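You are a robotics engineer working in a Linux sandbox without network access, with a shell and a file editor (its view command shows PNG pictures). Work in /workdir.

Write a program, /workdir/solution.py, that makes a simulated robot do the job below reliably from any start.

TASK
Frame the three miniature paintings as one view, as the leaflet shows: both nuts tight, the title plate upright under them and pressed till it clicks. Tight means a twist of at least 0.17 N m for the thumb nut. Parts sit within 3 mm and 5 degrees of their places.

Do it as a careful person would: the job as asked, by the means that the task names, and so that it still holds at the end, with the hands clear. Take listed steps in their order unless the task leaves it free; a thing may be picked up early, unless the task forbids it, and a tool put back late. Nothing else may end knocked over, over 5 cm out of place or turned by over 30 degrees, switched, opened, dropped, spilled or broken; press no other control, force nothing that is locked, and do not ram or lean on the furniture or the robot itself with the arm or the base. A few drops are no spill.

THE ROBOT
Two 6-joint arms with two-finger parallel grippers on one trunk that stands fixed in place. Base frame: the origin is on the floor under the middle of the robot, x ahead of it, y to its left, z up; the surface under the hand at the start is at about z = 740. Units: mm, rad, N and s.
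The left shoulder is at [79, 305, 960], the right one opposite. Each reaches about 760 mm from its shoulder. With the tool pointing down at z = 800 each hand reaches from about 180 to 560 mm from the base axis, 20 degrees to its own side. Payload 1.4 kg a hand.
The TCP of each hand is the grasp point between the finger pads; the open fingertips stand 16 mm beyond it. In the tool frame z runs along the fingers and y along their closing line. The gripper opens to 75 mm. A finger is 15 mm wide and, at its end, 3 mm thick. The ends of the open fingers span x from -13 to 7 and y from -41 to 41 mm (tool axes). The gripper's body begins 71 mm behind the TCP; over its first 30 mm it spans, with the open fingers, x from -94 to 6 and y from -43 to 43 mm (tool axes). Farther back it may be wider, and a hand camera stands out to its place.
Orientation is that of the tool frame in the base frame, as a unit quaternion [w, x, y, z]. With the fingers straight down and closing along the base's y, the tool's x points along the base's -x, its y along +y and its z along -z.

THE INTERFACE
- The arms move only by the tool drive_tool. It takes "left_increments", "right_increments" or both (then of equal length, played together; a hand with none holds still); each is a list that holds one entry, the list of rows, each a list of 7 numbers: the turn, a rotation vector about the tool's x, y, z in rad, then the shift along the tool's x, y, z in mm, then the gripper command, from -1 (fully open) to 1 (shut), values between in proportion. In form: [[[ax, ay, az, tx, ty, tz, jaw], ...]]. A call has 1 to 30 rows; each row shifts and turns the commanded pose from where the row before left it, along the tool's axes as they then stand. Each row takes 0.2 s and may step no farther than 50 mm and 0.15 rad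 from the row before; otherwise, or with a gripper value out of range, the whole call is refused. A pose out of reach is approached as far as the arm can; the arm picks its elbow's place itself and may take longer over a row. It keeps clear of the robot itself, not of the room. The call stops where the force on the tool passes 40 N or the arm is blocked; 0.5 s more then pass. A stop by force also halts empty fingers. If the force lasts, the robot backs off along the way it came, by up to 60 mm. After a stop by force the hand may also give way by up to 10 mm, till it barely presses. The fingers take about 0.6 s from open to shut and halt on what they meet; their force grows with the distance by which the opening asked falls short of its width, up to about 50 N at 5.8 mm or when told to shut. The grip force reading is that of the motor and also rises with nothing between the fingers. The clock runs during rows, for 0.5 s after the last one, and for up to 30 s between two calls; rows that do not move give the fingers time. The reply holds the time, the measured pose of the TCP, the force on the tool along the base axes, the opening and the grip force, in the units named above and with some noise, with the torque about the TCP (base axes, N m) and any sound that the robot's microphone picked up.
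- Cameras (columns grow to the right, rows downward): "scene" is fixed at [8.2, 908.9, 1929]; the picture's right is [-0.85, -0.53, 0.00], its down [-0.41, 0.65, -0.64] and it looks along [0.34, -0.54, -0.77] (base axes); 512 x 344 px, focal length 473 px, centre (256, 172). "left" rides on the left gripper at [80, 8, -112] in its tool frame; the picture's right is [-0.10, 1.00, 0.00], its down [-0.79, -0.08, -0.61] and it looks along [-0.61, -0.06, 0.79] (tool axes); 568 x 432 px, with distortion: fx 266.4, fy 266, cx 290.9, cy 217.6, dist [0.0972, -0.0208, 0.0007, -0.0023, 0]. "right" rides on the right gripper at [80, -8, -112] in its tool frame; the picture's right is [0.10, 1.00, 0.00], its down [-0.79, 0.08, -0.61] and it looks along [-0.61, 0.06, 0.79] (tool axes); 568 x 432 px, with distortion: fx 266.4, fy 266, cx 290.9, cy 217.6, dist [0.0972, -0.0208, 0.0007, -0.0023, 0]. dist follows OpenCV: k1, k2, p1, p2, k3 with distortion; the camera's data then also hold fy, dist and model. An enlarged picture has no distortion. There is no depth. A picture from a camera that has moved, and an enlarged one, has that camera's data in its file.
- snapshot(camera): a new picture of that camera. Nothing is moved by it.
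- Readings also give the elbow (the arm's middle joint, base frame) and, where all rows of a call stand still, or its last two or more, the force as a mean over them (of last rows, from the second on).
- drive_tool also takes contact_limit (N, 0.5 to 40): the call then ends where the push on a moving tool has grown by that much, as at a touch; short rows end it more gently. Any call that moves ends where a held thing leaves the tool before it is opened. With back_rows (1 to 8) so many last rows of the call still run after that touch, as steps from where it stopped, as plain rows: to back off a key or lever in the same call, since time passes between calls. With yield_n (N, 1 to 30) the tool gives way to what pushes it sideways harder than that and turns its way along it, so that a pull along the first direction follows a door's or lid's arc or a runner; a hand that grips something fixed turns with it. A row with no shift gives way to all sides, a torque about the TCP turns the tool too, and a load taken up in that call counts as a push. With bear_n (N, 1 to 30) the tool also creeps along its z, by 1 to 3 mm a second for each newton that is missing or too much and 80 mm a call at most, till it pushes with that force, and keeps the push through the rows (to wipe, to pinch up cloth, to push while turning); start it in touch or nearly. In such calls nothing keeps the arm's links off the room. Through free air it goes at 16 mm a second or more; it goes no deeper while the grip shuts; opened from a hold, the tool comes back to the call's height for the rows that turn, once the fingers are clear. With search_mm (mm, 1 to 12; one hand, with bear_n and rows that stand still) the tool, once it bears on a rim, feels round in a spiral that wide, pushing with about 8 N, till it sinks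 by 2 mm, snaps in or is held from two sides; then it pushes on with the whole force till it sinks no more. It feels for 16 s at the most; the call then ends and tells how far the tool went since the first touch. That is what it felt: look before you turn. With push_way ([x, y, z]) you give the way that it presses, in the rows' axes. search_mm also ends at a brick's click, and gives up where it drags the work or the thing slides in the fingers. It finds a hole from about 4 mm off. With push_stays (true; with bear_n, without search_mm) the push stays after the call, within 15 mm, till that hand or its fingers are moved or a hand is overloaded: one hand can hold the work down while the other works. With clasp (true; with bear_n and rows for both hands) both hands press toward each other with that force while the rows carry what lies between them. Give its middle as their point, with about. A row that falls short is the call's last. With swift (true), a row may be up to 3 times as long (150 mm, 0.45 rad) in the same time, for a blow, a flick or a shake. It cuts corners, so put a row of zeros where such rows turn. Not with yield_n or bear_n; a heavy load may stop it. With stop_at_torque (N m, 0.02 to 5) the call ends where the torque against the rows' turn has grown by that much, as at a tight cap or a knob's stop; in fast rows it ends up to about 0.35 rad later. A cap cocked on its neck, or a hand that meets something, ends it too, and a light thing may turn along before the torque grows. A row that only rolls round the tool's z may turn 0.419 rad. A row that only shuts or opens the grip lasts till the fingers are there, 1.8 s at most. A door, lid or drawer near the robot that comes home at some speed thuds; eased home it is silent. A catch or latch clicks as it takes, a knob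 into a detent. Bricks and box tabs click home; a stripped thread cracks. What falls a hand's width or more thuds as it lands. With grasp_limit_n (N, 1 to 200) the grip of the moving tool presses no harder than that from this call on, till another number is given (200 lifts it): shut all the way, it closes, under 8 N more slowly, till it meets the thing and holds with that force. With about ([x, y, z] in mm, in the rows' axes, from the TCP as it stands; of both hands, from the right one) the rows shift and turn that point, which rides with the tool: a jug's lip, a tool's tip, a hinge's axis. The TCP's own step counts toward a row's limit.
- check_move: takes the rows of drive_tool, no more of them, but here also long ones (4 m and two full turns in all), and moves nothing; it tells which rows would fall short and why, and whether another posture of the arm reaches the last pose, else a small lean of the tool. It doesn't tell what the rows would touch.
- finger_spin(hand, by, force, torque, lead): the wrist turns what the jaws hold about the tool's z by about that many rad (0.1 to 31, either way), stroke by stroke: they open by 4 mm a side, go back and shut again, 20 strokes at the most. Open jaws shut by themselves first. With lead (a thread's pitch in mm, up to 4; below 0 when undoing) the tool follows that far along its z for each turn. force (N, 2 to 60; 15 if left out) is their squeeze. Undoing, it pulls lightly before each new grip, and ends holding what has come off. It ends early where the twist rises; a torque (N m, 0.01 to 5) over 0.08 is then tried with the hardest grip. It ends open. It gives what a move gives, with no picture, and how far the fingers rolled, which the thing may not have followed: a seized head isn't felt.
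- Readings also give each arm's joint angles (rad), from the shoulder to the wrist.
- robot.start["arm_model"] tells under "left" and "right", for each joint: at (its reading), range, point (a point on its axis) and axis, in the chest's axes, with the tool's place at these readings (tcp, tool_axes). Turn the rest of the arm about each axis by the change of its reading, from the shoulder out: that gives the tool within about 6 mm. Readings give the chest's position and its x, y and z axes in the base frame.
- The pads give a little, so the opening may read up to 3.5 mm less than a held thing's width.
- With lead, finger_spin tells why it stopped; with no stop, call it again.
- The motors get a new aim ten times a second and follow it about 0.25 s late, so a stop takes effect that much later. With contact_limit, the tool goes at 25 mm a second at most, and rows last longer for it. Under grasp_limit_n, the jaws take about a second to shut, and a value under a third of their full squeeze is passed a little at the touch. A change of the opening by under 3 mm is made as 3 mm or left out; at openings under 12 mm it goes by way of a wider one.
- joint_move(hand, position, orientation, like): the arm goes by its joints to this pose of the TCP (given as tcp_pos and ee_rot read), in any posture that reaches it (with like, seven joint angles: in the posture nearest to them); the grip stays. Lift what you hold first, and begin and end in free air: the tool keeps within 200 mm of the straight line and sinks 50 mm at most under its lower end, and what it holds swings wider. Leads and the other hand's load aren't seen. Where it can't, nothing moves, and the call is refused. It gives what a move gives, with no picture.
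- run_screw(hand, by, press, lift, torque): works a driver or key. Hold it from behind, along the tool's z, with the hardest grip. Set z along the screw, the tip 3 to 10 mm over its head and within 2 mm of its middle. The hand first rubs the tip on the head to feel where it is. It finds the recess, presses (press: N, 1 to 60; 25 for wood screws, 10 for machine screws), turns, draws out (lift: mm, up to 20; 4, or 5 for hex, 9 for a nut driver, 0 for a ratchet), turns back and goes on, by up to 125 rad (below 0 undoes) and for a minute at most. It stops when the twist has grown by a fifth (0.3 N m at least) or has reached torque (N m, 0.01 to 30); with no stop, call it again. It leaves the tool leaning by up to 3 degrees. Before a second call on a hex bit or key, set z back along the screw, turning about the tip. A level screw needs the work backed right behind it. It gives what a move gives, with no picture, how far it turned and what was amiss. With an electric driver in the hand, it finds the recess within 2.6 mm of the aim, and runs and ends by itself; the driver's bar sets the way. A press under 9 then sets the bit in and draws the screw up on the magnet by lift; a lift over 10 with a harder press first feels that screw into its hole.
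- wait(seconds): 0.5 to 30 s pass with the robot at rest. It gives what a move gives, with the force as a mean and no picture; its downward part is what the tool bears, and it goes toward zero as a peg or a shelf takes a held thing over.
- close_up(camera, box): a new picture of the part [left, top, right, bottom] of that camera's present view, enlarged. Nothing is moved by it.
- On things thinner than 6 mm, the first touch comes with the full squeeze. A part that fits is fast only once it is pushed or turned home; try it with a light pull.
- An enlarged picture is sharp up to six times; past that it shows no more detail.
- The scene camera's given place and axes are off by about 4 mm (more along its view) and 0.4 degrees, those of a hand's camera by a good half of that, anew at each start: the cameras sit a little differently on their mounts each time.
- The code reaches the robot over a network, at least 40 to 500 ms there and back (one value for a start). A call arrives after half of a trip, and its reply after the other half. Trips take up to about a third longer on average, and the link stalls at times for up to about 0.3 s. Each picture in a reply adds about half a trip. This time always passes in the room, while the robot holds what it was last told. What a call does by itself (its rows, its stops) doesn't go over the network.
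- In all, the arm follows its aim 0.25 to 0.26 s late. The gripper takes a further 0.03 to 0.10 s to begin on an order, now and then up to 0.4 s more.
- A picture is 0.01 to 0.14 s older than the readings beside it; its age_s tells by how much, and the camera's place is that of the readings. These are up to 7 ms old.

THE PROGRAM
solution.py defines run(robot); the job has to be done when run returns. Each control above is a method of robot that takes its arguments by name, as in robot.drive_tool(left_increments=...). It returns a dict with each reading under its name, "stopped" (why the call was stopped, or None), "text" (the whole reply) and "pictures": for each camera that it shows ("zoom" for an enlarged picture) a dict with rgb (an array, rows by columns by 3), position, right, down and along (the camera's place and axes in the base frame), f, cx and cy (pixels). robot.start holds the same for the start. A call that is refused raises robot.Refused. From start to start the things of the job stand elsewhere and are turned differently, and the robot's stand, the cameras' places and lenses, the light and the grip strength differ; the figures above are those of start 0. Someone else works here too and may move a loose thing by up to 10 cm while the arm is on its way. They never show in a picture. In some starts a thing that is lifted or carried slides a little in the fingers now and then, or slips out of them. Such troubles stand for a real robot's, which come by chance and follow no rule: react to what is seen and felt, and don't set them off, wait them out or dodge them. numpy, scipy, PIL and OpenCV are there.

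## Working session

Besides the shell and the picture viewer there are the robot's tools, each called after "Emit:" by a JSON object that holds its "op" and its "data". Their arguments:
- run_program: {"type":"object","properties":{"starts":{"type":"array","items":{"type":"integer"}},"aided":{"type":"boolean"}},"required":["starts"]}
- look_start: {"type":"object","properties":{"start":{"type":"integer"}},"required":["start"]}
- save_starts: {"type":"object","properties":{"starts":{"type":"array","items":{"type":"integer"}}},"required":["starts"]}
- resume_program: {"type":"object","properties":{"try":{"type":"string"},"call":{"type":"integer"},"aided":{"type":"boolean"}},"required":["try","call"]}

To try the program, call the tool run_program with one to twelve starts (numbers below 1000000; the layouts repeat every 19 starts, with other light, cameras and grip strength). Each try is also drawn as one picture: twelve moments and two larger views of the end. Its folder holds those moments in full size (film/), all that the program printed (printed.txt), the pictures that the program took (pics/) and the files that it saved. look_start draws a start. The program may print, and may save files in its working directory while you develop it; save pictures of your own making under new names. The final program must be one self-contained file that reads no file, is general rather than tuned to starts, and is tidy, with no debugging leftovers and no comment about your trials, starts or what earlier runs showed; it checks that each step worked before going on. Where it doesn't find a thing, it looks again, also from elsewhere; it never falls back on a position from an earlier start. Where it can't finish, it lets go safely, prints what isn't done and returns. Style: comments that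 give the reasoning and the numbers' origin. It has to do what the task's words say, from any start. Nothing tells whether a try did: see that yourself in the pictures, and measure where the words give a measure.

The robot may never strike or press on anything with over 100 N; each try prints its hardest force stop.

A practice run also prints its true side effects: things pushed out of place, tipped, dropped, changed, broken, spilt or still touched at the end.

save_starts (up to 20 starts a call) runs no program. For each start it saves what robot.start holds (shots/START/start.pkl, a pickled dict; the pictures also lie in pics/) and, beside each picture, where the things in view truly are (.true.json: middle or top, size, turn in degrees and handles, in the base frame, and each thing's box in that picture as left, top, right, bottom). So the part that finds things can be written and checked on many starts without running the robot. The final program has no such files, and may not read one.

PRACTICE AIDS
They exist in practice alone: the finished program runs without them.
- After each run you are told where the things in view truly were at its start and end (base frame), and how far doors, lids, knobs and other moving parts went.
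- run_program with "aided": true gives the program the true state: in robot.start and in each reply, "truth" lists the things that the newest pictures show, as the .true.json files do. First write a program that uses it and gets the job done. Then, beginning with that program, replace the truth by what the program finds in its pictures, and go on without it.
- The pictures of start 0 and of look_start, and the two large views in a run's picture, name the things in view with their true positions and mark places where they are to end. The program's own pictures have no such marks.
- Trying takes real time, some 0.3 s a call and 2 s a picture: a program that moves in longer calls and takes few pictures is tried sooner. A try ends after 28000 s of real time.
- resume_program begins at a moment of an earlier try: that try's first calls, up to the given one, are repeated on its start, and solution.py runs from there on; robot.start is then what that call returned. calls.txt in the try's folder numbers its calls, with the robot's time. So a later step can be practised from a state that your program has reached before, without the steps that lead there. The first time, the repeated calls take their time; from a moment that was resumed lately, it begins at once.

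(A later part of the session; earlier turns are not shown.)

```bash
cd /workdir && cat src/f_table.py src/g_things.py
```

```text
# ---------------------------------------------------------------------------------------------
# A map of the table's colours, from any number of views, in which things are looked for.

# Each colour's log-chroma less the table's in the same picture: middle (u, v) and spread (u, v).
# v runs from blue to yellow; u runs from green to red, sheared so that sun and shade share it.
COLOURS = dict(table=(0, 0, 0.04, 0.09), card=(0.16, 0, 0.035, 0.08), wood=(0.18, 0.21, 0.035, 0.08),
               rail=(0.27, 0.23, 0.045, 0.13), brass=(0.11, 0.5, 0.05, 0.14), yellow=(-0.03, 0.9, 0.08, 0.28),
               blue=(-0.03, -0.6, 0.08, 0.22), green=(-0.34, 0.1, 0.11, 0.11))
COLOUR = {name: i for i, name in enumerate(COLOURS)}
TABLE_CHROMA = np.array([-0.16, 0.03])  # before a camera's colour cast, which adds up to 0.1


def shear(rgb):
    return log_colour(rgb) @ (CHROMA @ [[1, 0], [-0.3, 1]]).astype(np.float32)


def colour_shares(view, rgb):
    """How much each of these colours from a view belongs to each entry of COLOURS."""
    if view.table_chroma is None:
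        all_over = shear(view.image[::4, ::4][view.free[::4, ::4] > 0])
        view.table_chroma = TABLE_CHROMA
        for spread in (0.06, 0.12), (0.04, 0.08), (0.03, 0.06):
            weight = np.exp(-0.5 * (((all_over - view.table_chroma) / spread) ** 2).sum(1))
            view.table_chroma = (weight @ all_over + 30 * view.table_chroma) / (weight.sum() + 30)
    table = np.array(list(COLOURS.values()), np.float32)
    off = (((shear(rgb) - view.table_chroma.astype(np.float32))[..., None, :] - table[:, :2]) / table[:, 2:]) ** 2
    share = np.exp(-0.5 * off.sum(-1))
    share[rgb.min(-1) > 245] = np.eye(len(COLOURS))[COLOUR['card']]  # glare has no colour cast
    return share / (share.sum(-1, keepdims=True) + 0.01)


class TableMap:
    CELL = 2.5

    def __init__(self, views, middle=(0, 50), reach=(800, 470), height=12.0):
        self.origin = np.subtract(middle, reach)
        x, y = np.meshgrid(*(o + np.arange(0, 2 * r, self.CELL) for o, r in zip(self.origin, reach)))
        self.places = np.stack([x, y, 0 * x + height], -1)
        self.weight, shares = np.zeros(x.shape, np.float32), np.zeros(x.shape + (len(COLOURS),), np.float32)
        for view in views:
            ray = self.places - view.pose[:3, 3]
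            steep = -ray[..., 2] / length(ray)
            uv = view.project(self.places)
            seen = view.shows(uv) & (steep > 0.3) & (unit(ray) @ view.pose[:3, 2] > 0.5)
            # Steep and near views count most: in slanting ones a thing's height smears it.
            weight = (steep ** 3 * np.minimum(view.f / length(ray), 1.2))[seen] ** 2
            shares[seen] += weight[:, None] * colour_shares(view, view.sample(uv)[seen])
            self.weight[seen] += weight
        self.seen = (self.weight > 0).astype(np.float32)
        self.shares = shares / (self.weight[..., None] + 1e-12)

    def share(self, *names):
        return sum(self.shares[..., COLOUR[n]] for n in names)

    def covered(self, shape, T, margin=0.0):
        local = apply(inv(T), self.places)[..., :2]
        return ((local > shape.low[:2] - margin) & (local < shape.high[:2] + margin)).all(-1)

    def match(self, inside, ground, size, angles, keep=2, back=np.inf):
        """Scores and poses of rectangles that are `inside` within and have `ground` around them,
        up to `back` along their own y."""
        wide = (int(min(size) / self.CELL) + 24,) * 2
        rows, columns = np.nonzero((cv2.blur(inside, (3, 3)) > 0.4) & (cv2.blur(ground, wide) > 0.15))
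        if not len(rows):
            return []
        crop = np.s_[max(rows.min() - 20, 0):rows.max() + 20, max(columns.min() - 20, 0):columns.max() + 20]
        half = int((np.hypot(*size) / 2 + 24) / self.CELL)
        x, y = np.meshgrid(*[np.arange(-half, half + 1) * self.CELL] * 2)
        best, best_angle = np.zeros(inside[crop].shape, np.float32), np.zeros(inside[crop].shape)

        def mean(values, mask):
            # What has not been seen counts as a third of a miss.
            kernel = (mask / mask.sum()).astype(np.float32)
            total, seen = (cv2.filter2D(v[crop], -1, kernel, borderType=cv2.BORDER_CONSTANT) for v in (values, self.seen))
            return total / (seen + (1 - seen) / 3)

        for angle in angles:
            c, s = np.cos(angle), np.sin(angle)
            out = np.maximum(abs(c * x + s * y) - size[0] / 2, abs(c * y - s * x) - size[1] / 2)
            around = (out > 8) & (out < 20) & (c * y - s * x < back)
            score = mean(inside, out < 0) * np.minimum(mean(ground, around) / 0.9, 1.05)
            best_angle[score > best] = angle
            best = np.maximum(best, score)
        found, places = [], self.places[crop]
        for _ in range(keep):
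            k = np.unravel_index(best.argmax(), best.shape)
            found.append((best[k], shift(*places[k][:2]) @ turn(2, best_angle[k])))
            local = abs(apply(inv(found[-1][1]), places)[..., :2])
            best[(local < np.array(size) * [0.8, 0.9]).all(-1)] = 0
        return found
# ---------------------------------------------------------------------------------------------
# The parts, and how they are told apart and located in pictures.

HERE, HALF_TURN = np.eye(4), turn(2, np.pi)
ON_TABLE = [8, 8, 1.0, 0.006, 0.006, 0.15]  # how far off a thing seen in the map may be, along its six axes


# How a part is handled:
#   width, open   its width between the pads, and the opening to come down with
#   floor, bite   how high over its origin the fingertips end, and how far down its sides they must reach
#   spins         the number of ways round in which it can be taken
#   spots         places along its x, the best first, counted away from the camera; final_spots: for putting it in
#   entry         how far over its seat it meets what guides it; guides: the x of the points that do
#   spare         how far over its seat the fingertips may stop it
#   play          how far a picture may overrule the grasp as it was taken; small things show little depth
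Grip = namedtuple('Grip', 'width open floor bite spins spots final_spots entry guides spare play', defaults=(0, 1))
PAINTING_GRIP = Grip(50, 62, 4, 5, 2, (0, -12, 12, -22, 22), (0, -12, 12), BLOCK_TOP - SEAT, (-25, 25))
# A long rail is put on with one of its holes in the camera's view, which ends 85 mm from the pads.
LONG_GRIP = Grip(22, 34, 4, 5, 2, (0, -30, 30, -60, 60, -90, 90, -115, 115), (-70, -85), DOWEL_TOP - SEAT, (-STUD_X, STUD_X))
SHORT_GRIP = Grip(22, 34, 4, 5, 2, (0, -18, 18, -34, 34, -52, 52), (0, -18, 18, -34), STUD_TOP - SEAT, (-30, 30))
NUT_GRIP = Grip(24, 40, 3.5, 4, 24, (0,), (0,), STUD_TOP - SEAT - RAIL_HEIGHT - THREAD, (0,), play=0.3)
PLATE_GRIP = Grip(15, 27, 15, 1.2, 2, (0, -12, 12), (0, -8, 8), 6, (-17, 17), spare=2, play=0.3)


class Thing:
    """colours and size: how it shows in the map. goal: its place in the frame, if it has one.
    alike: the turns about z that change nothing about it."""

    def __init__(self, name, shape, colours, size, grip=None, goal=None, alike=(0.0,)):
        self.name, self.shape, self.colours, self.size, self.grip, self.goal = name, shape, colours, size, grip, goal
        self.alike = turn(2, np.array(alike))
        self.pose, self.placed = None, False
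        self.last_pose = HERE  # where it was last taken from, or lost
        self.turned = None  # how far a nut has been screwed on
        self.failures = []  # the arms and tool poses with which it could not be taken

    def grudge(self, arm, tools):
        """A cost on tool poses like those that have failed."""
        return sum(4 * np.exp(-(length(untwist(inv(T) @ tools) / ([50] * 3 + [0.4] * 3))) ** 2)
                   for failed, T in self.failures if failed is arm)


def all_things():
    """In the order in which they are looked for: small brass ones last, as others show brass, too."""
    both_ways, seat, top = (0, np.pi), shift(z=SEAT), shift(z=SEAT + RAIL_HEIGHT)
    sides = ('left', -STUD_X), ('right', STUD_X)
    things = [Thing(name, shape, ('rail', 'brass'), (302, 26), LONG_GRIP, seat @ shift(0, y), both_ways)
              for name, shape, y in (('plain rail', PLAIN_RAIL, DOWEL_Y), ('marked rail', MARKED_RAIL, -DOWEL_Y))]
    things += [Thing(colours[0] + ' painting', PAINTINGS[colours[0]], colours, (70, 50), PAINTING_GRIP, seat @ shift(x))
               for colours, x in ((('yellow', 'brass'), -BLOCK_X), (('blue',), 0), (('green',), BLOCK_X))]
    things += [Thing('plate', PLATE_ON_REST, ('wood', 'brass'), (70, 42), PLATE_GRIP, top @ shift(0, -DOWEL_Y, -16))]
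    things += [Thing(side + ' rail', SHORT_RAIL, ('rail',), (130, 24), SHORT_GRIP, seat @ shift(x) @ turn(2, np.pi / 2), both_ways)
               for side, x in sides]
    things += [Thing(side + ' nut', NUT, ('brass',), (22, 22), NUT_GRIP, top @ shift(x))
               for side, x in sides]
    return {thing.name: thing for thing in things}


def best_views(views, shape, T, count):
    """The views that show the most of a shape's outline."""
    near = [v for v in views if v.shows(v.project(apply(T, shape.corners))).any()]
    return sorted(near, key=lambda v: -len(Outline(v, shape, T, (), 6).uv))[:count]


def colours_at(views, points):
    """Log-colours (rows, columns, 3) of upward faces at these points, and how well each was seen."""
    total, weight = np.zeros(points.shape), np.zeros(points.shape[:2]) + 1e-9
    for view in views:
        ray, uv = view.pose[:3, 3] - points, view.project(points)
        rgb = view.sample(uv)
        w = view.shows(uv) * (view.f * ray[..., 2] / length(ray) ** 2) ** 2 * np.where(rgb.max(-1) > 252, 0.1, 1)
        total, weight = total + w[..., None] * log_colour(rgb), weight + w
    return total / weight[..., None], weight


def patch_colour(views, T, xs, ys, z):
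    colours, weight = colours_at(views, apply(T, np.stack(np.broadcast_arrays(xs, np.c_[ys], z), -1)))
    return (colours * weight[..., None]).sum((0, 1)) / weight.sum() if weight.max() > 1e-6 else np.full(3, np.nan)


def label_contrast(views, T):
    """How much bluer than its brown a long rail is in the middle, where the marked one is white."""
    middle, beside = (patch_colour(views, T, xs, [-3, 0, 3], RAIL_HEIGHT) for xs in ([-6, -3, 0, 3, 6], [-45, -35, 35, 45]))
    return np.nan_to_num((middle - beside) @ [-1, 0, 1])


def sky_up(views, thing, T):
    """Above 0 if a painting's strip along its +y edge is the paler one, as each one's sky is."""
    top, bottom = (patch_colour(views, T, np.arange(-30, 31, 3), k * np.arange(15, 23), 16) for k in (1, -1))
    return np.nan_to_num((bottom - top) @ CHROMA @ unit(TINT[PAINT[thing.colours[0]]]))


def title_up(views, T):
    """Above 0 if the plate's lettering, which is less yellow than its brass, matches better upright."""
    cell = 0.2
    x, y = np.meshgrid(np.arange(-100, 101) * cell, np.arange(-25, 26) * cell)
    yellow = (colours_at(views, apply(T, np.stack([x, y, 0 * x + 20], -1)))[0] @ CHROMA[:, 1]).astype(np.float32)
    letters = np.zeros(x.shape, np.float32)
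    for stroke in np.reshape(TITLE, (-1, 2, 2)):
        cv2.line(letters, *((stroke - (x[0, 0], y[0, 0])) / cell).round().astype(int).tolist(), -1, 5)
    yellow, letters = (cv2.GaussianBlur(v, (0, 0), 1) - cv2.GaussianBlur(v, (0, 0), 10) for v in (yellow, letters))
    upright, inverted = (cv2.matchTemplate(v, letters[5:-5, 5:-5], cv2.TM_CCOEFF_NORMED).max() for v in (yellow, yellow[::-1, ::-1]))
    say('title %.2f %.2f' % (upright, inverted))  #dev
    return upright - inverted


def uprightness(views, thing, T):
    """Below 0 if a thing that has a top and a bottom looks turned by half a turn from T."""
    return sky_up(views, thing, T) if thing.grip is PAINTING_GRIP else title_up(views, T) if thing.grip is PLATE_GRIP else 0


def find_leaflet(views):
    table = TableMap(views, (0, 200), (500, 220), 3)
    white = table.share('card') * ~table.covered(BOARD, np.eye(4), 8)
    # Its white lower margin lies close above the table; behind that, the map shows its front smeared out.
    for score, T in table.match(white, table.share('table'), (420, 24), np.arange(-44, 45, 2) * DEG, 1, back=0):
        if score > 0.5:
            return refine(views, LEAFLET, T @ shift(0, -10), [6, 6, 0.3, 0.003, 0.003, 0.02], reaches=(12, 6), gap=12).pose
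    return None


def locate(thing, views, table, others):
    """The fit of a thing on the table where the map shows one like it, apart from the other bodies."""
    taken = np.any([table.covered(shape, T, 5) for shape, T in others], axis=0)
    inside, ground = table.share(*thing.colours) * ~taken, np.maximum(table.share('table'), taken * table.seen)
    step = min(14.0 / thing.size[0], 0.13)
    fits = []
    for score, T in table.match(inside, ground, thing.size, np.arange(0, 0.1 if thing.shape is NUT else np.pi, step)):
        seen = best_views(views, thing.shape, T, 3) if score > 0.3 else []
        for T in [T, T @ HALF_TURN][:1 + (thing.shape is PAINTINGS['green'])] if seen else []:
            for start in search(seen[0], thing.shape, T, planar(12, 1.5, np.linspace(-1.5, 1.5, 7) * step), keep=2):
                fits.append(refine(seen, thing.shape, T, ON_TABLE, start=start, reaches=(8, 5, 3)))
                fits[-1].map_score = score  #dev
    apart = [f for f in fits if taken[table.covered(thing.shape, f.pose)].mean() < 0.3]
    return max(apart, key=lambda f: f.score, default=Fit(None))


def fit_near(view, shape, T, others, slack, spread=ON_TABLE, pivot=None):
    """The fit of a shape that is up to `slack` mm from T across the pivot's z."""
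    shown = Outline(view, shape, T, others, 10).points
    if len(shown) < 5:
        return Fit(T)
    scale = view.f / length(apply(inv(view.pose) @ T, shown)).mean()  # pixels to the mm
    step = max(slack / 7, 2 / scale)
    angles = np.arange(-3, 4) * min(step / length(shown - shown.mean(0)).max(), spread[5] / 2) if shape is not NUT else (0.0,)
    middle = (T if pivot is None else pivot).copy()
    middle[:3, 3] = apply(T, shown.mean(0))
    starts = search(view, shape, T, planar(slack, step, angles), others, middle, 2, max(step * scale * 0.7, 2)) + [T]
    reaches = np.geomspace(max(2 * scale, 1.5 * step * scale, 6), 3, 4).round()
    return max((refine([view], shape, T, spread, others, pivot, start, reaches) for start in starts), key=lambda f: f.support)
```

```bash
cd /workdir && cat src/h_plan.py src/i_bench.py
```

```text
# ---------------------------------------------------------------------------------------------
# Planning: where to grip, with which arm, and where to set a thing down in between.

PAD = shift(1, 0, 10)  # the middle of the pads' ends, which do the gripping, in the tool's frame


def hand_points(opening):
    """Points on the hand, in the tool's frame, and the distance that each is to keep."""
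    table, points = np.array(FINGER[::-1], float), []
    for z in 16, 9, 2, -6, -18, -31, -45, -64:
        back, front, inner, outer = (np.interp(z, table[:, 0], table[:, k]) for k in range(1, 5))
        points += [(x, side * (opening / 2 + y), z, 1 + (16 - z) / 16) for x in np.linspace(back, front, 3 + (z < 0))
                   for y in (inner, outer)[z > -10:] for side in (-1, 1)]
    points += [(x, y, z, 8) for x in (-94, -60, -26, 7) for y in (-43, 0, 43) for z in (-70, -101)]
    points += [(x, y, z, 12) for x, z in ((64, -124), (97, -99), (111, -117), (78, -143)) for y in (-29, 0, 29)]  # the camera
    points += [(40, 0, -125, 26), (-44, 0, -135, 46), (-44, 0, -190, 46)]  # its bracket and the wrist
    return np.array(points)[:, :3], np.array(points)[:, 3]


def skin(shape):
    """Points on a shape's lower and upper edges, no more than 12 mm apart."""
    low, high = shape.low, shape.high
    x, y, z = grid(np.linspace(low[0], high[0], int((high[0] - low[0]) / 12) + 2),
                   np.linspace(low[1], high[1], int((high[1] - low[1]) / 12) + 2), (low[2], high[2]))
    return np.stack([x, y, z], -1)


def clearance(points, keep, bodies, table=True):
    """For each set of points (sets, n, 3): the least of their distances from anything, less `keep`.
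    It is exact up to 40 mm."""
    keep = np.broadcast_to(keep, points.shape[:-1])
    gaps = np.minimum(points[..., 2] - keep if table else np.full(keep.shape, 40.0), 40)
    for shape, T in bodies:
        corners = apply(T, shape.corners)
        reach = (keep + 40)[..., None]
        near = ((points > corners.min(0) - reach) & (points < corners.max(0) + reach)).all(-1)
        for middle, half in shape.blocks if near.any() else ():
            out = abs(apply(inv(T @ middle), points[near])) - half
            gaps[near] = np.minimum(gaps[near], length(np.maximum(out, 0)) + np.minimum(out.max(-1), 0) - keep[near])
    return gaps.min(-1)


def hand_clearance(tools, opening, bodies):
    points, keep = hand_points(opening)
    return clearance(apply(tools, points), keep, bodies)


def strain(arm, tools):
    """A cost that grows as tool poses, and those 25 mm above them, come near the arm's limits."""
    room = np.minimum(arm.room(tools), arm.room(shift(z=25) @ tools))
    return np.where(room > 4, 3 * np.exp(-np.maximum(room - 4, 0) / 10), np.inf)


def ease(arm, tools, opening, bodies):
    """The cost of coming down on each of these tool poses, infinite where that cannot be done."""
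    cost = strain(arm, tools)
    can = np.isfinite(cost)
    if can.any():
        gap = np.min([hand_clearance(shift(z=z) @ tools[can], opening, bodies) for z in (0, 20)], axis=0)
        cost[can] += np.where(gap > 0, 0.5 * np.exp(-np.maximum(gap, 0) / 2), np.inf)
    return cost


def grasps(thing, final):
    """Tool poses in a thing's frame, closing along its y, and what each costs.
    Lean is about the closing line, camera down if above 0; cant is across it, and pinches the
    thing on the slant, so it is the last resort. A final grasp is one fit for the assembly."""
    spots = thing.grip.final_spots if final else thing.grip.spots
    spin, x, lean, cant = grid(np.arange(thing.grip.spins) * 2 * np.pi / thing.grip.spins, spots,
                               np.arange(-40, 56, 5) * DEG, np.array([0, -8, 8, -16, 16, -24, 24]) * DEG)
    G = turn(2, spin) @ shift(x) @ turn(1, -lean) @ turn(0, cant) @ DOWN @ inv(PAD)
    tips = [(x, side * y, 16) for x in FINGER[0][1:3] for side in (-1, 1) for y in [thing.grip.open / 2 + FINGER[0][4]]]
    G[:, 2, 3] += thing.grip.floor - apply(G, tips)[..., 2].min(-1)
    bite = thing.shape.high[2] - apply(G, [(1, side * thing.grip.width / 2, 16) for side in (-1, 1)])[..., 2].max(-1)
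    G[:, 2, 3] += (cant != 0) * np.maximum(bite - 5.5, 0)  # a deep pinch on the slant would roll the thing square
    cost = (lean / 0.7) ** 2 + abs(cant) / 0.08 + ((x - spots[0]) / 70) ** 2
    good = bite > thing.grip.bite
    return G[good], cost[good] * (1.0 if final else 0.6)


def squared(grasp):
    """The grasp once the squeeze has rolled the thing's sides flat against the pads."""
    pads = grasp @ PAD
    roll = np.cross(pads[:3, 1], [0, np.sign(pads[1, 1]), 0])
    return shift(*pads[:3, 3]) @ twist(np.r_[0, 0, 0, roll]) @ shift(*-pads[:3, 3]) @ grasp


def strokes(arm, nut, bodies):
    """For each lean of the hand, the longest clockwise stroke that an arm can give a nut on its stud:
    the cost, the grasp, the nut's pose at the stroke's start, and the angle."""
    G, cost = grasps(nut, True)
    plain = (abs(G[:, 1, 1]) > 0.9999) & (G[:, 1, 1] > 0)
    step = 6 * DEG
    poses = nut.goal @ shift(z=THREAD / 2) @ turn(2, -step * np.arange(120))
    found = []
    for grasp, lean_cost in zip(G[plain], cost[plain]):
        tools = poses @ grasp
        free = np.isfinite(ease(arm, tools, nut.grip.open, bodies)) & (arm.room(tools) > 10)
        run, longest, end = 0, 0, 0
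        for k in range(len(free)):
            run = (run + 1) * free[k]
            longest, end = max((longest, end), (run, k))
        if longest > 8:
            span = (longest - 1) * step
            found.append((4 / span + lean_cost, grasp, poses[end - longest + 1], span))
    return sorted(found, key=lambda v: v[0])


def endings(arm, thing, bodies):
    """The ways for an arm to put a thing in: arrays of costs, grasps and the thing's poses."""
    if thing.shape is NUT:  # it has to be given its first turn before it is let go
        spins = turn(2, np.arange(thing.grip.spins) * 2 * np.pi / thing.grip.spins)
        found = [(np.full(len(spins), cost), spins @ grasp, start @ shift(z=THREAD / 2) @ inv(spins))
                 for cost, grasp, start, _ in strokes(arm, thing, bodies)]
    else:
        G, cost = grasps(thing, True)
        found = [(cost + ease(arm, goal @ G, thing.grip.open, bodies + [(thing.shape, goal)]), G, np.broadcast_to(goal, G.shape))
                 for goal in thing.goal @ thing.alike]
    return [np.concatenate(v) for v in zip(*found)] or [np.zeros(0), np.zeros((0, 4, 4)), np.zeros((0, 4, 4))]


class Move:
    """An arm takes a thing by a grasp and sets it down at a pose."""

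    def __init__(self, cost=np.inf, arm=None, grasp=None, to=None, final=False):
        self.cost, self.arm, self.grasp, self.to, self.final = cost, arm, grasp, to, final


def plan(arms, thing, bodies):
    """The next move for a thing: straight into the frame, or to a spot on the table from which
    an arm can take it there more easily. It has no arm if the thing cannot be gripped."""
    here, grip = bodies + [(thing.shape, thing.pose)], thing.grip
    best, last, first = Move(), [], []
    for arm in arms:
        putting, G, goals = endings(arm, thing, bodies)
        can = np.isfinite(putting)
        if can.any():
            putting, G, goals = putting[can], G[can], goals[can]
            total = putting + ease(arm, thing.pose @ G, grip.open, here) + thing.grudge(arm, thing.pose @ G)
            k = total.argmin()
            if total[k] < best.cost:
                best = Move(total[k], arm, G[k], goals[k], True)
            last += [(putting[k], arm, G[k]) for k in np.argsort(putting)[:16 * grip.spins:grip.spins]]
        G, cost = grasps(thing, False)
        taking = cost + ease(arm, thing.pose @ G, grip.open, here) + thing.grudge(arm, thing.pose @ G)
        first += [(taking[k], arm, G[k]) for k in np.argsort(taking)[:120:4] if np.isfinite(taking[k])]
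    last, first = sorted(last, key=lambda v: v[0])[:24], sorted(first, key=lambda v: v[0])[:40]
    detour = 2.5
    if not (first and last) or best.cost < first[0][0] + last[0][0] + detour + 0.5:
        return best

    x, y, angle = grid(np.arange(-480, 481, 30), np.arange(-290, 60, 25), np.arange(0, 2 * np.pi, np.pi / 9))
    spots = shift(x, y) @ turn(2, angle)
    gap = clearance(apply(spots, skin(thing.shape)), 0, bodies, table=False)
    spots, cost = spots[gap > 14], detour + np.exp((14 - gap[gap > 14]) / 10)
    cost += length(spots[:, :3, 3] - thing.pose[:3, 3]) / 2000
    stages = [np.array([c + strain(arm, spots @ G) for c, arm, G in options]) for options in (first, last)]
    cost += stages[0].min(0) + stages[1].min(0)
    order = np.argsort(cost)
    for some in np.array_split(order[cost[order] < best.cost][:3000], 10):
        for options, stage in zip((first, last), stages):
            G = np.array([G for _, _, G in options])[stage[:, some].argmin(0)]
            if len(some):
                cost[some[hand_clearance(spots[some] @ G, grip.open + 6, bodies) < 0.3]] = np.inf
        if np.isfinite(cost[some]).any():
            k = some[cost[some].argmin()]
            return Move(cost[k], *first[stages[0][:, k].argmin()][1:], spots[k])
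    return best


def hooks(thing, side, bearing):
    """Tool poses, in a thing's frame, with the shut fingertips just over its edge at this side
    (an angle) and the hand leaning toward `bearing`; and what each costs."""
    top = thing.shape.high[2]
    across = abs(np.sin(side)) > 0.5 or thing.shape is NUT
    half, spots = (thing.shape.high[1], thing.grip.spots) if across else (thing.shape.high[0], (0,))
    x, over, aside, lean, roll = grid(spots, (11, 8, 5), np.array([0, -20, 20]) * DEG, np.arange(20, 71, 5) * DEG,
                                      np.array([0, -40, 40, -60, 60, -75, 75, -90, 90, -105, 105]) * DEG)
    R = turn(2, bearing - side + aside) @ turn(1, -lean) @ turn(2, roll) @ DOWN
    edges = np.array([[(row[k], sign * row[4], row[0]) for k in (1, 2) for sign in (-1, 1)] for row in FINGER[:2]])
    points = apply(R, np.linspace(*edges, 15).reshape(-1, 3))
    points -= np.take_along_axis(points, points[..., 2:].argmin(1)[:, None], 1)  # from the lowest corner on
    resting = np.where(points[..., 0] + over[:, None] < 0, top - points[..., 2], 3).max(1)
    R = shift(*-apply(R, edges[0].mean(0)).T) @ R
    corners = apply(R, edges[0])
    corner = np.take_along_axis(corners, corners[..., 2:].argmin(1)[:, None], 1)[:, 0]
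    tools = turn(2, side) @ shift(half + over - corner[:, 0], x - corner[:, 1] / 2, resting - corner[:, 2]) @ R
    depth = top - resting
    cost = 6 / np.maximum(depth, 0.1) + (x / 60) ** 2 + (11 - over) / 6 + abs(aside)
    return tools[depth > 1], cost[depth > 1]


def plan_drag(arms, thing, bodies):
    """For a thing too far off to grip: how to hook it and where to draw it. The fingers' backs
    are no grippier than the table, so pressing on its top would not do."""
    best = Move()
    G, grasp_cost = grasps(thing, False)
    G, grasp_cost = G[grasp_cost < 1.5], grasp_cost[grasp_cost < 1.5]
    at_first = clearance(apply(thing.pose[None], skin(thing.shape)), 0, bodies, False)[0]
    for arm in arms:
        foot = apply(inv(thing.pose), arm.base[:3, 3])
        bearing = np.arctan2(-foot[1], -foot[0])
        sides = bearing + np.array([0, -0.6, 0.6]) if thing.shape is NUT else np.arange(4) * np.pi / 2
        for side in sides[np.cos(sides - bearing) > 0.3]:
            tools, cost = hooks(thing, side, bearing)
            cost += ease(arm, thing.pose @ tools, 0, bodies + [(thing.shape, shift(z=-8) @ thing.pose)])
            if not np.isfinite(cost).any():
                continue
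            off, far = grid(np.arange(-30, 31, 15) * DEG, np.arange(30, 170, 12))
            way = heading(thing.pose) + side + off
            ends = shift(-far * np.cos(way), -far * np.sin(way)) @ thing.pose
            gap = np.minimum.accumulate(clearance(apply(ends, skin(thing.shape)), 0, bodies, False).reshape(5, -1), 1).ravel()
            then = np.array([min((grasp_cost + strain(a, end @ G)).min() for a in arms) for end in ends])
            then = np.minimum(then, length(ends[:, :2, 3] - arm.base[:2, 3]) / 40) + far / 100 + 2 * abs(off) + 2 * np.exp(-gap / 8)
            then[gap < min(at_first - 1, 5)] = np.inf
            for total, i, k in sorted((cost[i] + then[k], i, k) for i in np.argsort(cost)[:12] for k in np.argsort(then)[:12]):
                if total >= best.cost:
                    break
                sweep = shift(*(np.linspace(0.1, 1, 10)[:, None] * (ends[k] - thing.pose)[:3, 3]).T) @ thing.pose @ tools[i]
                if np.isfinite(strain(arm, sweep)).all() and hand_clearance(sweep, 0, bodies).min() > 0:
                    best = Move(total, arm, tools[i], ends[k])
    return best


def route(arm, goal, bodies):
    """Joint readings that lead to a tool pose clear of everything, with a load kept level; or None."""
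    q = np.array([arm.q, arm.joints(goal)])
    frames = arm.tool_at(np.linspace(*q, int(abs(q[1] - q[0]).max() / 0.06) + 3))
    points, keep = hand_points(max(arm.opening, arm.jaw))
    grasp = np.eye(4)
    if arm.load:
        thing, grasp = arm.load
        extra = apply(inv(grasp), skin(thing.shape))
        points, keep = np.vstack([points, extra]), np.r_[keep, np.full(len(extra), 2.0)]
        frames = frames @ inv(grasp)
        frames[1:-1, :3, :3] = turn(2, heading(frames[1:-1]))[:, :3, :3]
    frames[:, 2, 3] = np.linspace(frames[0, 2, 3], frames[-1, 2, 3], len(frames))
    tools = frames[[0] * 6 + list(range(len(frames))) + [-1] * 6] @ grasp
    share = np.r_[np.arange(6) / 6, np.ones(len(frames)), np.arange(6)[::-1] / 6][:, None]
    inward = unit((arm.base[:3, 3] - tools[:, :3, 3]) * [1, 1, 0])
    # Detours rise, or draw in toward the arm's foot, before they travel; low ones come first, as a load may slip out.
    best, best_path = -6, None
    for lift, pull in sorted(itertools.product((0, 20, 45, 80, 130), (0, 40, 90, 150, 220)), key=lambda v: 2.5 * v[0] + v[1]):
        path = arm.joints(arm.within_reach(shift(*(share * (lift * UP + pull * inward)).T) @ tools))
        path[[0, -1]] = q
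        places = apply(arm.tool_at(path), points)
        gap = clearance(places, keep, bodies)
        way = np.r_[0, np.cumsum(length(np.diff(places, axis=0)).max(1))]
        spare = (gap - np.minimum(np.minimum(gap[0] + way / 8, gap[-1] + (way[-1] - way) / 8) - 2, 12)).min()
        if spare > best and abs(np.diff(path, axis=0)).max() < 0.6:
            best, best_path = spare, path
            if spare >= 0:
                break
    say('route', lift, pull, '%.1f' % best)  #dev
    return best_path


def vantage(arm, points, bodies, rolls=(0, -45, 45, -90, 90)):
    """The tool pose from which the arm's camera sees these points best, or None."""
    middle = points.mean(0)
    out = middle - arm.base[:3, 3]
    lean, roll, row, far = grid(np.arange(-20, 51, 10) * DEG, np.array(rolls) * DEG, (-0.45, -0.25, 0), (150, 190, 240, 300, 380))
    R = turn(2, np.arctan2(out[1], out[0])) @ turn(1, -lean) @ turn(2, roll) @ DOWN
    seen = apply(R @ arm.camera_in_tool() @ shift(0, row * far, far), (0, 0, 0))
    tools = shift(*(middle - seen).T) @ R
    cameras = tools @ arm.camera_in_tool()
    ray = cameras[:, None, :3, 3] - points
    shown = arm.lens.shows(arm.lens.pixels(apply(inv(cameras), points)))
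    worth = (shown * np.sqrt(np.maximum(ray[..., 2], 0)) / length(ray)).mean(1) * shown.mean(1) ** 2
    worth *= (arm.room(tools) > 10) & (hand_clearance(tools, 75, bodies) > 20)
    return tools[worth.argmax()] if worth.max() > 0 else None
# ---------------------------------------------------------------------------------------------
# The bench: what is known of it, how the arms get about on it and how they look at it.

class Setback(Exception):
    """A step did not come out as meant; it may be tried again."""


# Survey poses, from an arm's foot: bearing (degrees, outward), distance, height, lean (degrees).
# At that height the hand passes over the parts, and at that distance it stays short of the leaflet.
PARK = (55, 240, 20, -5)
SURVEY = [(40, 420, 0, 22), (8, 420, 0, 22), (-25, 420, 0, 22), (-55, 400, 0, 15), (-50, 250, 20, -5), (0, 250, 20, -5)]
SECOND_SURVEY = [(60, 400, 0, 15), (25, 340, 20, 25), (-10, 440, 0, 30), (-40, 440, 0, 30), (-70, 340, 20, 15), (-25, 280, 20, 5)]


class Bench:
    def __init__(self, robot):
        self.arms = [Arm(robot, name) for name in ('left', 'right')]
        self.things = all_things()
        self.leaflet = self.rest = None  # their poses; the rest counts on its own once the plate is off it

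    def bodies(self, *but):
        """All that is known to stand or lie on the table, but for these things."""
        fixed = [(shape, T) for shape, T in ((BOARD, HERE), (LEAFLET, self.leaflet), (REST, self.rest)) if T is not None]
        return fixed + [(t.shape, t.pose) for t in self.things.values() if t.pose is not None and t not in but]

    def obstacles(self, *but):
        arm = self.arms[0]
        return self.bodies(*but) + [(SHELF, arm.base @ inv(arm.foot))]

    # ----- getting about

    @staticmethod
    def station(arm, bearing, distance, height, lean):
        return arm.base @ turn(2, bearing * DEG * arm.outward) @ shift(distance, 0, height) @ turn(1, -lean * DEG) @ DOWN

    def park(self, arm):
        if not arm.parked:
            self.go(arm, self.station(arm, *PARK))
            arm.parked = True

    def go(self, arm, goal, jaw=None):
        arm.jaw = arm.jaw if jaw is None else jaw
        path = route(arm, goal, self.obstacles(*(arm.load or ())[:1]))
        if path is None:
            raise Setback('no free way for the %s arm' % arm.name)
        arm.bias = np.zeros(6)
        trouble = arm.follow(path, 32 if arm.load else 46, rest=1)
        if trouble:
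            raise Setback('the %s arm was stopped: %s' % (arm.name, trouble))

    def travel(self, arm, goal, jaw=None):
        """One arm works at a time; the other waits out of its way."""
        self.park(self.arms[arm is self.arms[0]])
        self.go(arm, goal, jaw)

    # ----- the first look round

    def sweep(self, arm, stations):
        views = []
        for station in stations:
            self.travel(arm, self.station(arm, *station), 75)
            views.append(arm.snapshot())
        return views

    def sight_board(self, arm, view, wide):
        """Fits the board in a view and lets the arm's model learn from it."""
        tool, others = arm.tool_at(arm.place(view).q), self.bodies()[1:]
        zoom = view.f / arm.lens.f
        starts = search(view, BOARD, HERE, planar(24, 3, np.arange(-6, 7, 2) * DEG), blur=3 * zoom) if wide else [HERE]
        reaches = np.geomspace(20 * zoom, 3, 5).round()
        fit = max((refine([view], BOARD, HERE, [15] * 3 + [0.07] * 3, others, tool, start, reaches) for start in starts),
                  key=lambda f: f.support, default=Fit(HERE))
        show_fit(fit, 'board')  #dev
        say('sight', '%.2f %d' % (fit.score, fit.support), pp(fit.pose))  #dev
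        if fit.score > 0.35 and fit.support > 40:
            arm.learn(view, fit, tool)

    def find_board(self, arm, views):
        """Sets the arm's frame by the board."""
        table, stand, errors = TableMap([arm.place(v) for v in views], (50, 0), (550, 300), 8), arm.stand, arm.errors.copy()
        for score, T in table.match(table.share('card', 'wood'), table.share('table'), (342, 170), np.arange(-24, 25, 4) * DEG, 3):
            arm.stand, arm.errors, arm.sightings = inv(T) @ stand, errors.copy(), []
            for view in best_views([arm.place(v) for v in views], BOARD, HERE, 5):
                self.sight_board(arm, view, len(arm.sightings) < 2)
            say('board %.2f' % score, len(arm.sightings), pp(arm.foot @ inv(arm.base)))  #dev
            if len(arm.sightings) >= 2 and np.sort(arm.misfit)[1] < 5:
                return True
        arm.stand, arm.errors, arm.sightings = stand, errors, []
        return False

    def board_views(self, arm):
        """Close views of the board. With the hand rolled far both ways, they tell the wrist's errors apart."""
        near_end = np.clip(arm.base[0, 3] / 2, -90, 90)
        points = np.stack(grid(near_end + np.arange(-90, 91, 30), np.arange(-80, 81, 40), [BOARD_TOP]), -1)
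        for rolls in (-70, -90), (-20, 0, 20), (70, 90):
            pose = vantage(arm, points, self.obstacles(), rolls)
            if pose is not None:
                self.travel(arm, arm.within_reach(shift(z=max((90 if arm.sightings else 120) - pose[2, 3], 0)) @ pose))
                yield arm.close_up(points, 1.5)

    def survey(self):
        """Finds the board with each hand's camera, then the leaflet, then the parts."""
        views = {}
        for arm in self.arms:
            views[arm] = self.sweep(arm, SURVEY)
            if not arm.fit_fingers(arm.close_up(apply(arm.pose, np.concatenate(finger_hulls(75)[::3])), masked=False)):
                arm.fit_fingers(arm.view(views[arm][1].picture, masked=False))
            self.park(arm)
        found = [arm for arm in self.arms if self.find_board(arm, views[arm])]
        for arm in self.arms:
            if not found:
                views[arm] += self.sweep(arm, SECOND_SURVEY)
                found = [arm] * self.find_board(arm, views[arm])
        if not found:
            raise Setback('the board was not found')
        for arm in self.arms:
            if arm not in found:
                arm.stand = found[0].base @ inv(found[0].foot) @ arm.foot
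        self.leaflet = find_leaflet([arm.place(v) for arm in found for v in views[arm]])
        if self.leaflet is None:
            raise Setback('the leaflet was not found')
        for arm in self.arms[::-1]:
            for view in self.board_views(arm):
                views[arm].append(view)
                if arm in found:
                    self.sight_board(arm, view, True)
            if arm not in found and not self.find_board(arm, views[arm]):
                raise Setback('the %s camera did not find the board' % arm.name)
            say('misfit', arm.misfit)  #dev
        views = [arm.place(v) for arm in self.arms for v in views[arm]]
        self.leaflet = refine(views, LEAFLET, self.leaflet, [6, 6, 0.3, 0.003, 0.003, 0.02], gap=12).pose
        self.find(self.things.values(), views)

    def find(self, things, views, middle=(0, 50), reach=(720, 470)):
        """Looks for things in a map made from these views."""
        for view in views:
            view.hide([apply(inv(view.arm.place(view).pose) @ self.leaflet, LEAFLET.solids[0].points)], 2)
        table = TableMap(views, middle, reach)
        for thing in things:
            thing.pose = None
        for thing in things:
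            fit = locate(thing, views, table, self.bodies())
            say('find', thing.name, '%.2f' % fit.score, fit.pose is not None and pp(fit.pose))  #dev
            if fit.score > 0.25:
                # Lettering cannot be read from afar; until it is, the plate is taken to face the robot.
                up = fit.pose[0, 0] if thing.grip is PLATE_GRIP else uprightness(views, thing, fit.pose)
                thing.pose = fit.pose @ HALF_TURN if up < 0 else fit.pose
        plain, marked = self.things['plain rail'], self.things['marked rail']
        if plain.pose is not None and label_contrast(views, plain.pose) > (0.15 if marked.pose is None else label_contrast(views, marked.pose)):
            plain.pose, marked.pose = marked.pose, plain.pose

    def look(self, arm, thing, slack):
        """Fits a thing, which should be near the fingers, in a close picture."""
        spots = apply(thing.pose, skin(thing.shape))
        spots = spots[length(spots - apply(arm.pose, (0, 0, 30))) < 130]
        if not len(spots):
            return Fit(thing.pose), None
        view = arm.close_up(np.concatenate([spots + d for d in np.vstack([np.eye(3)[:2], -np.eye(3)[:2]]) * (slack + 2)]))
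        fit = fit_near(view, thing.shape, thing.pose, self.bodies(thing), slack, [8, 8, 3, 0.01, 0.01, 0.15])
        show_fit(fit, thing.name)  #dev
        say('look', thing.name, '%.2f %d' % (fit.score, fit.support), pp(inv(thing.pose) @ fit.pose))  #dev
        return fit, view
```

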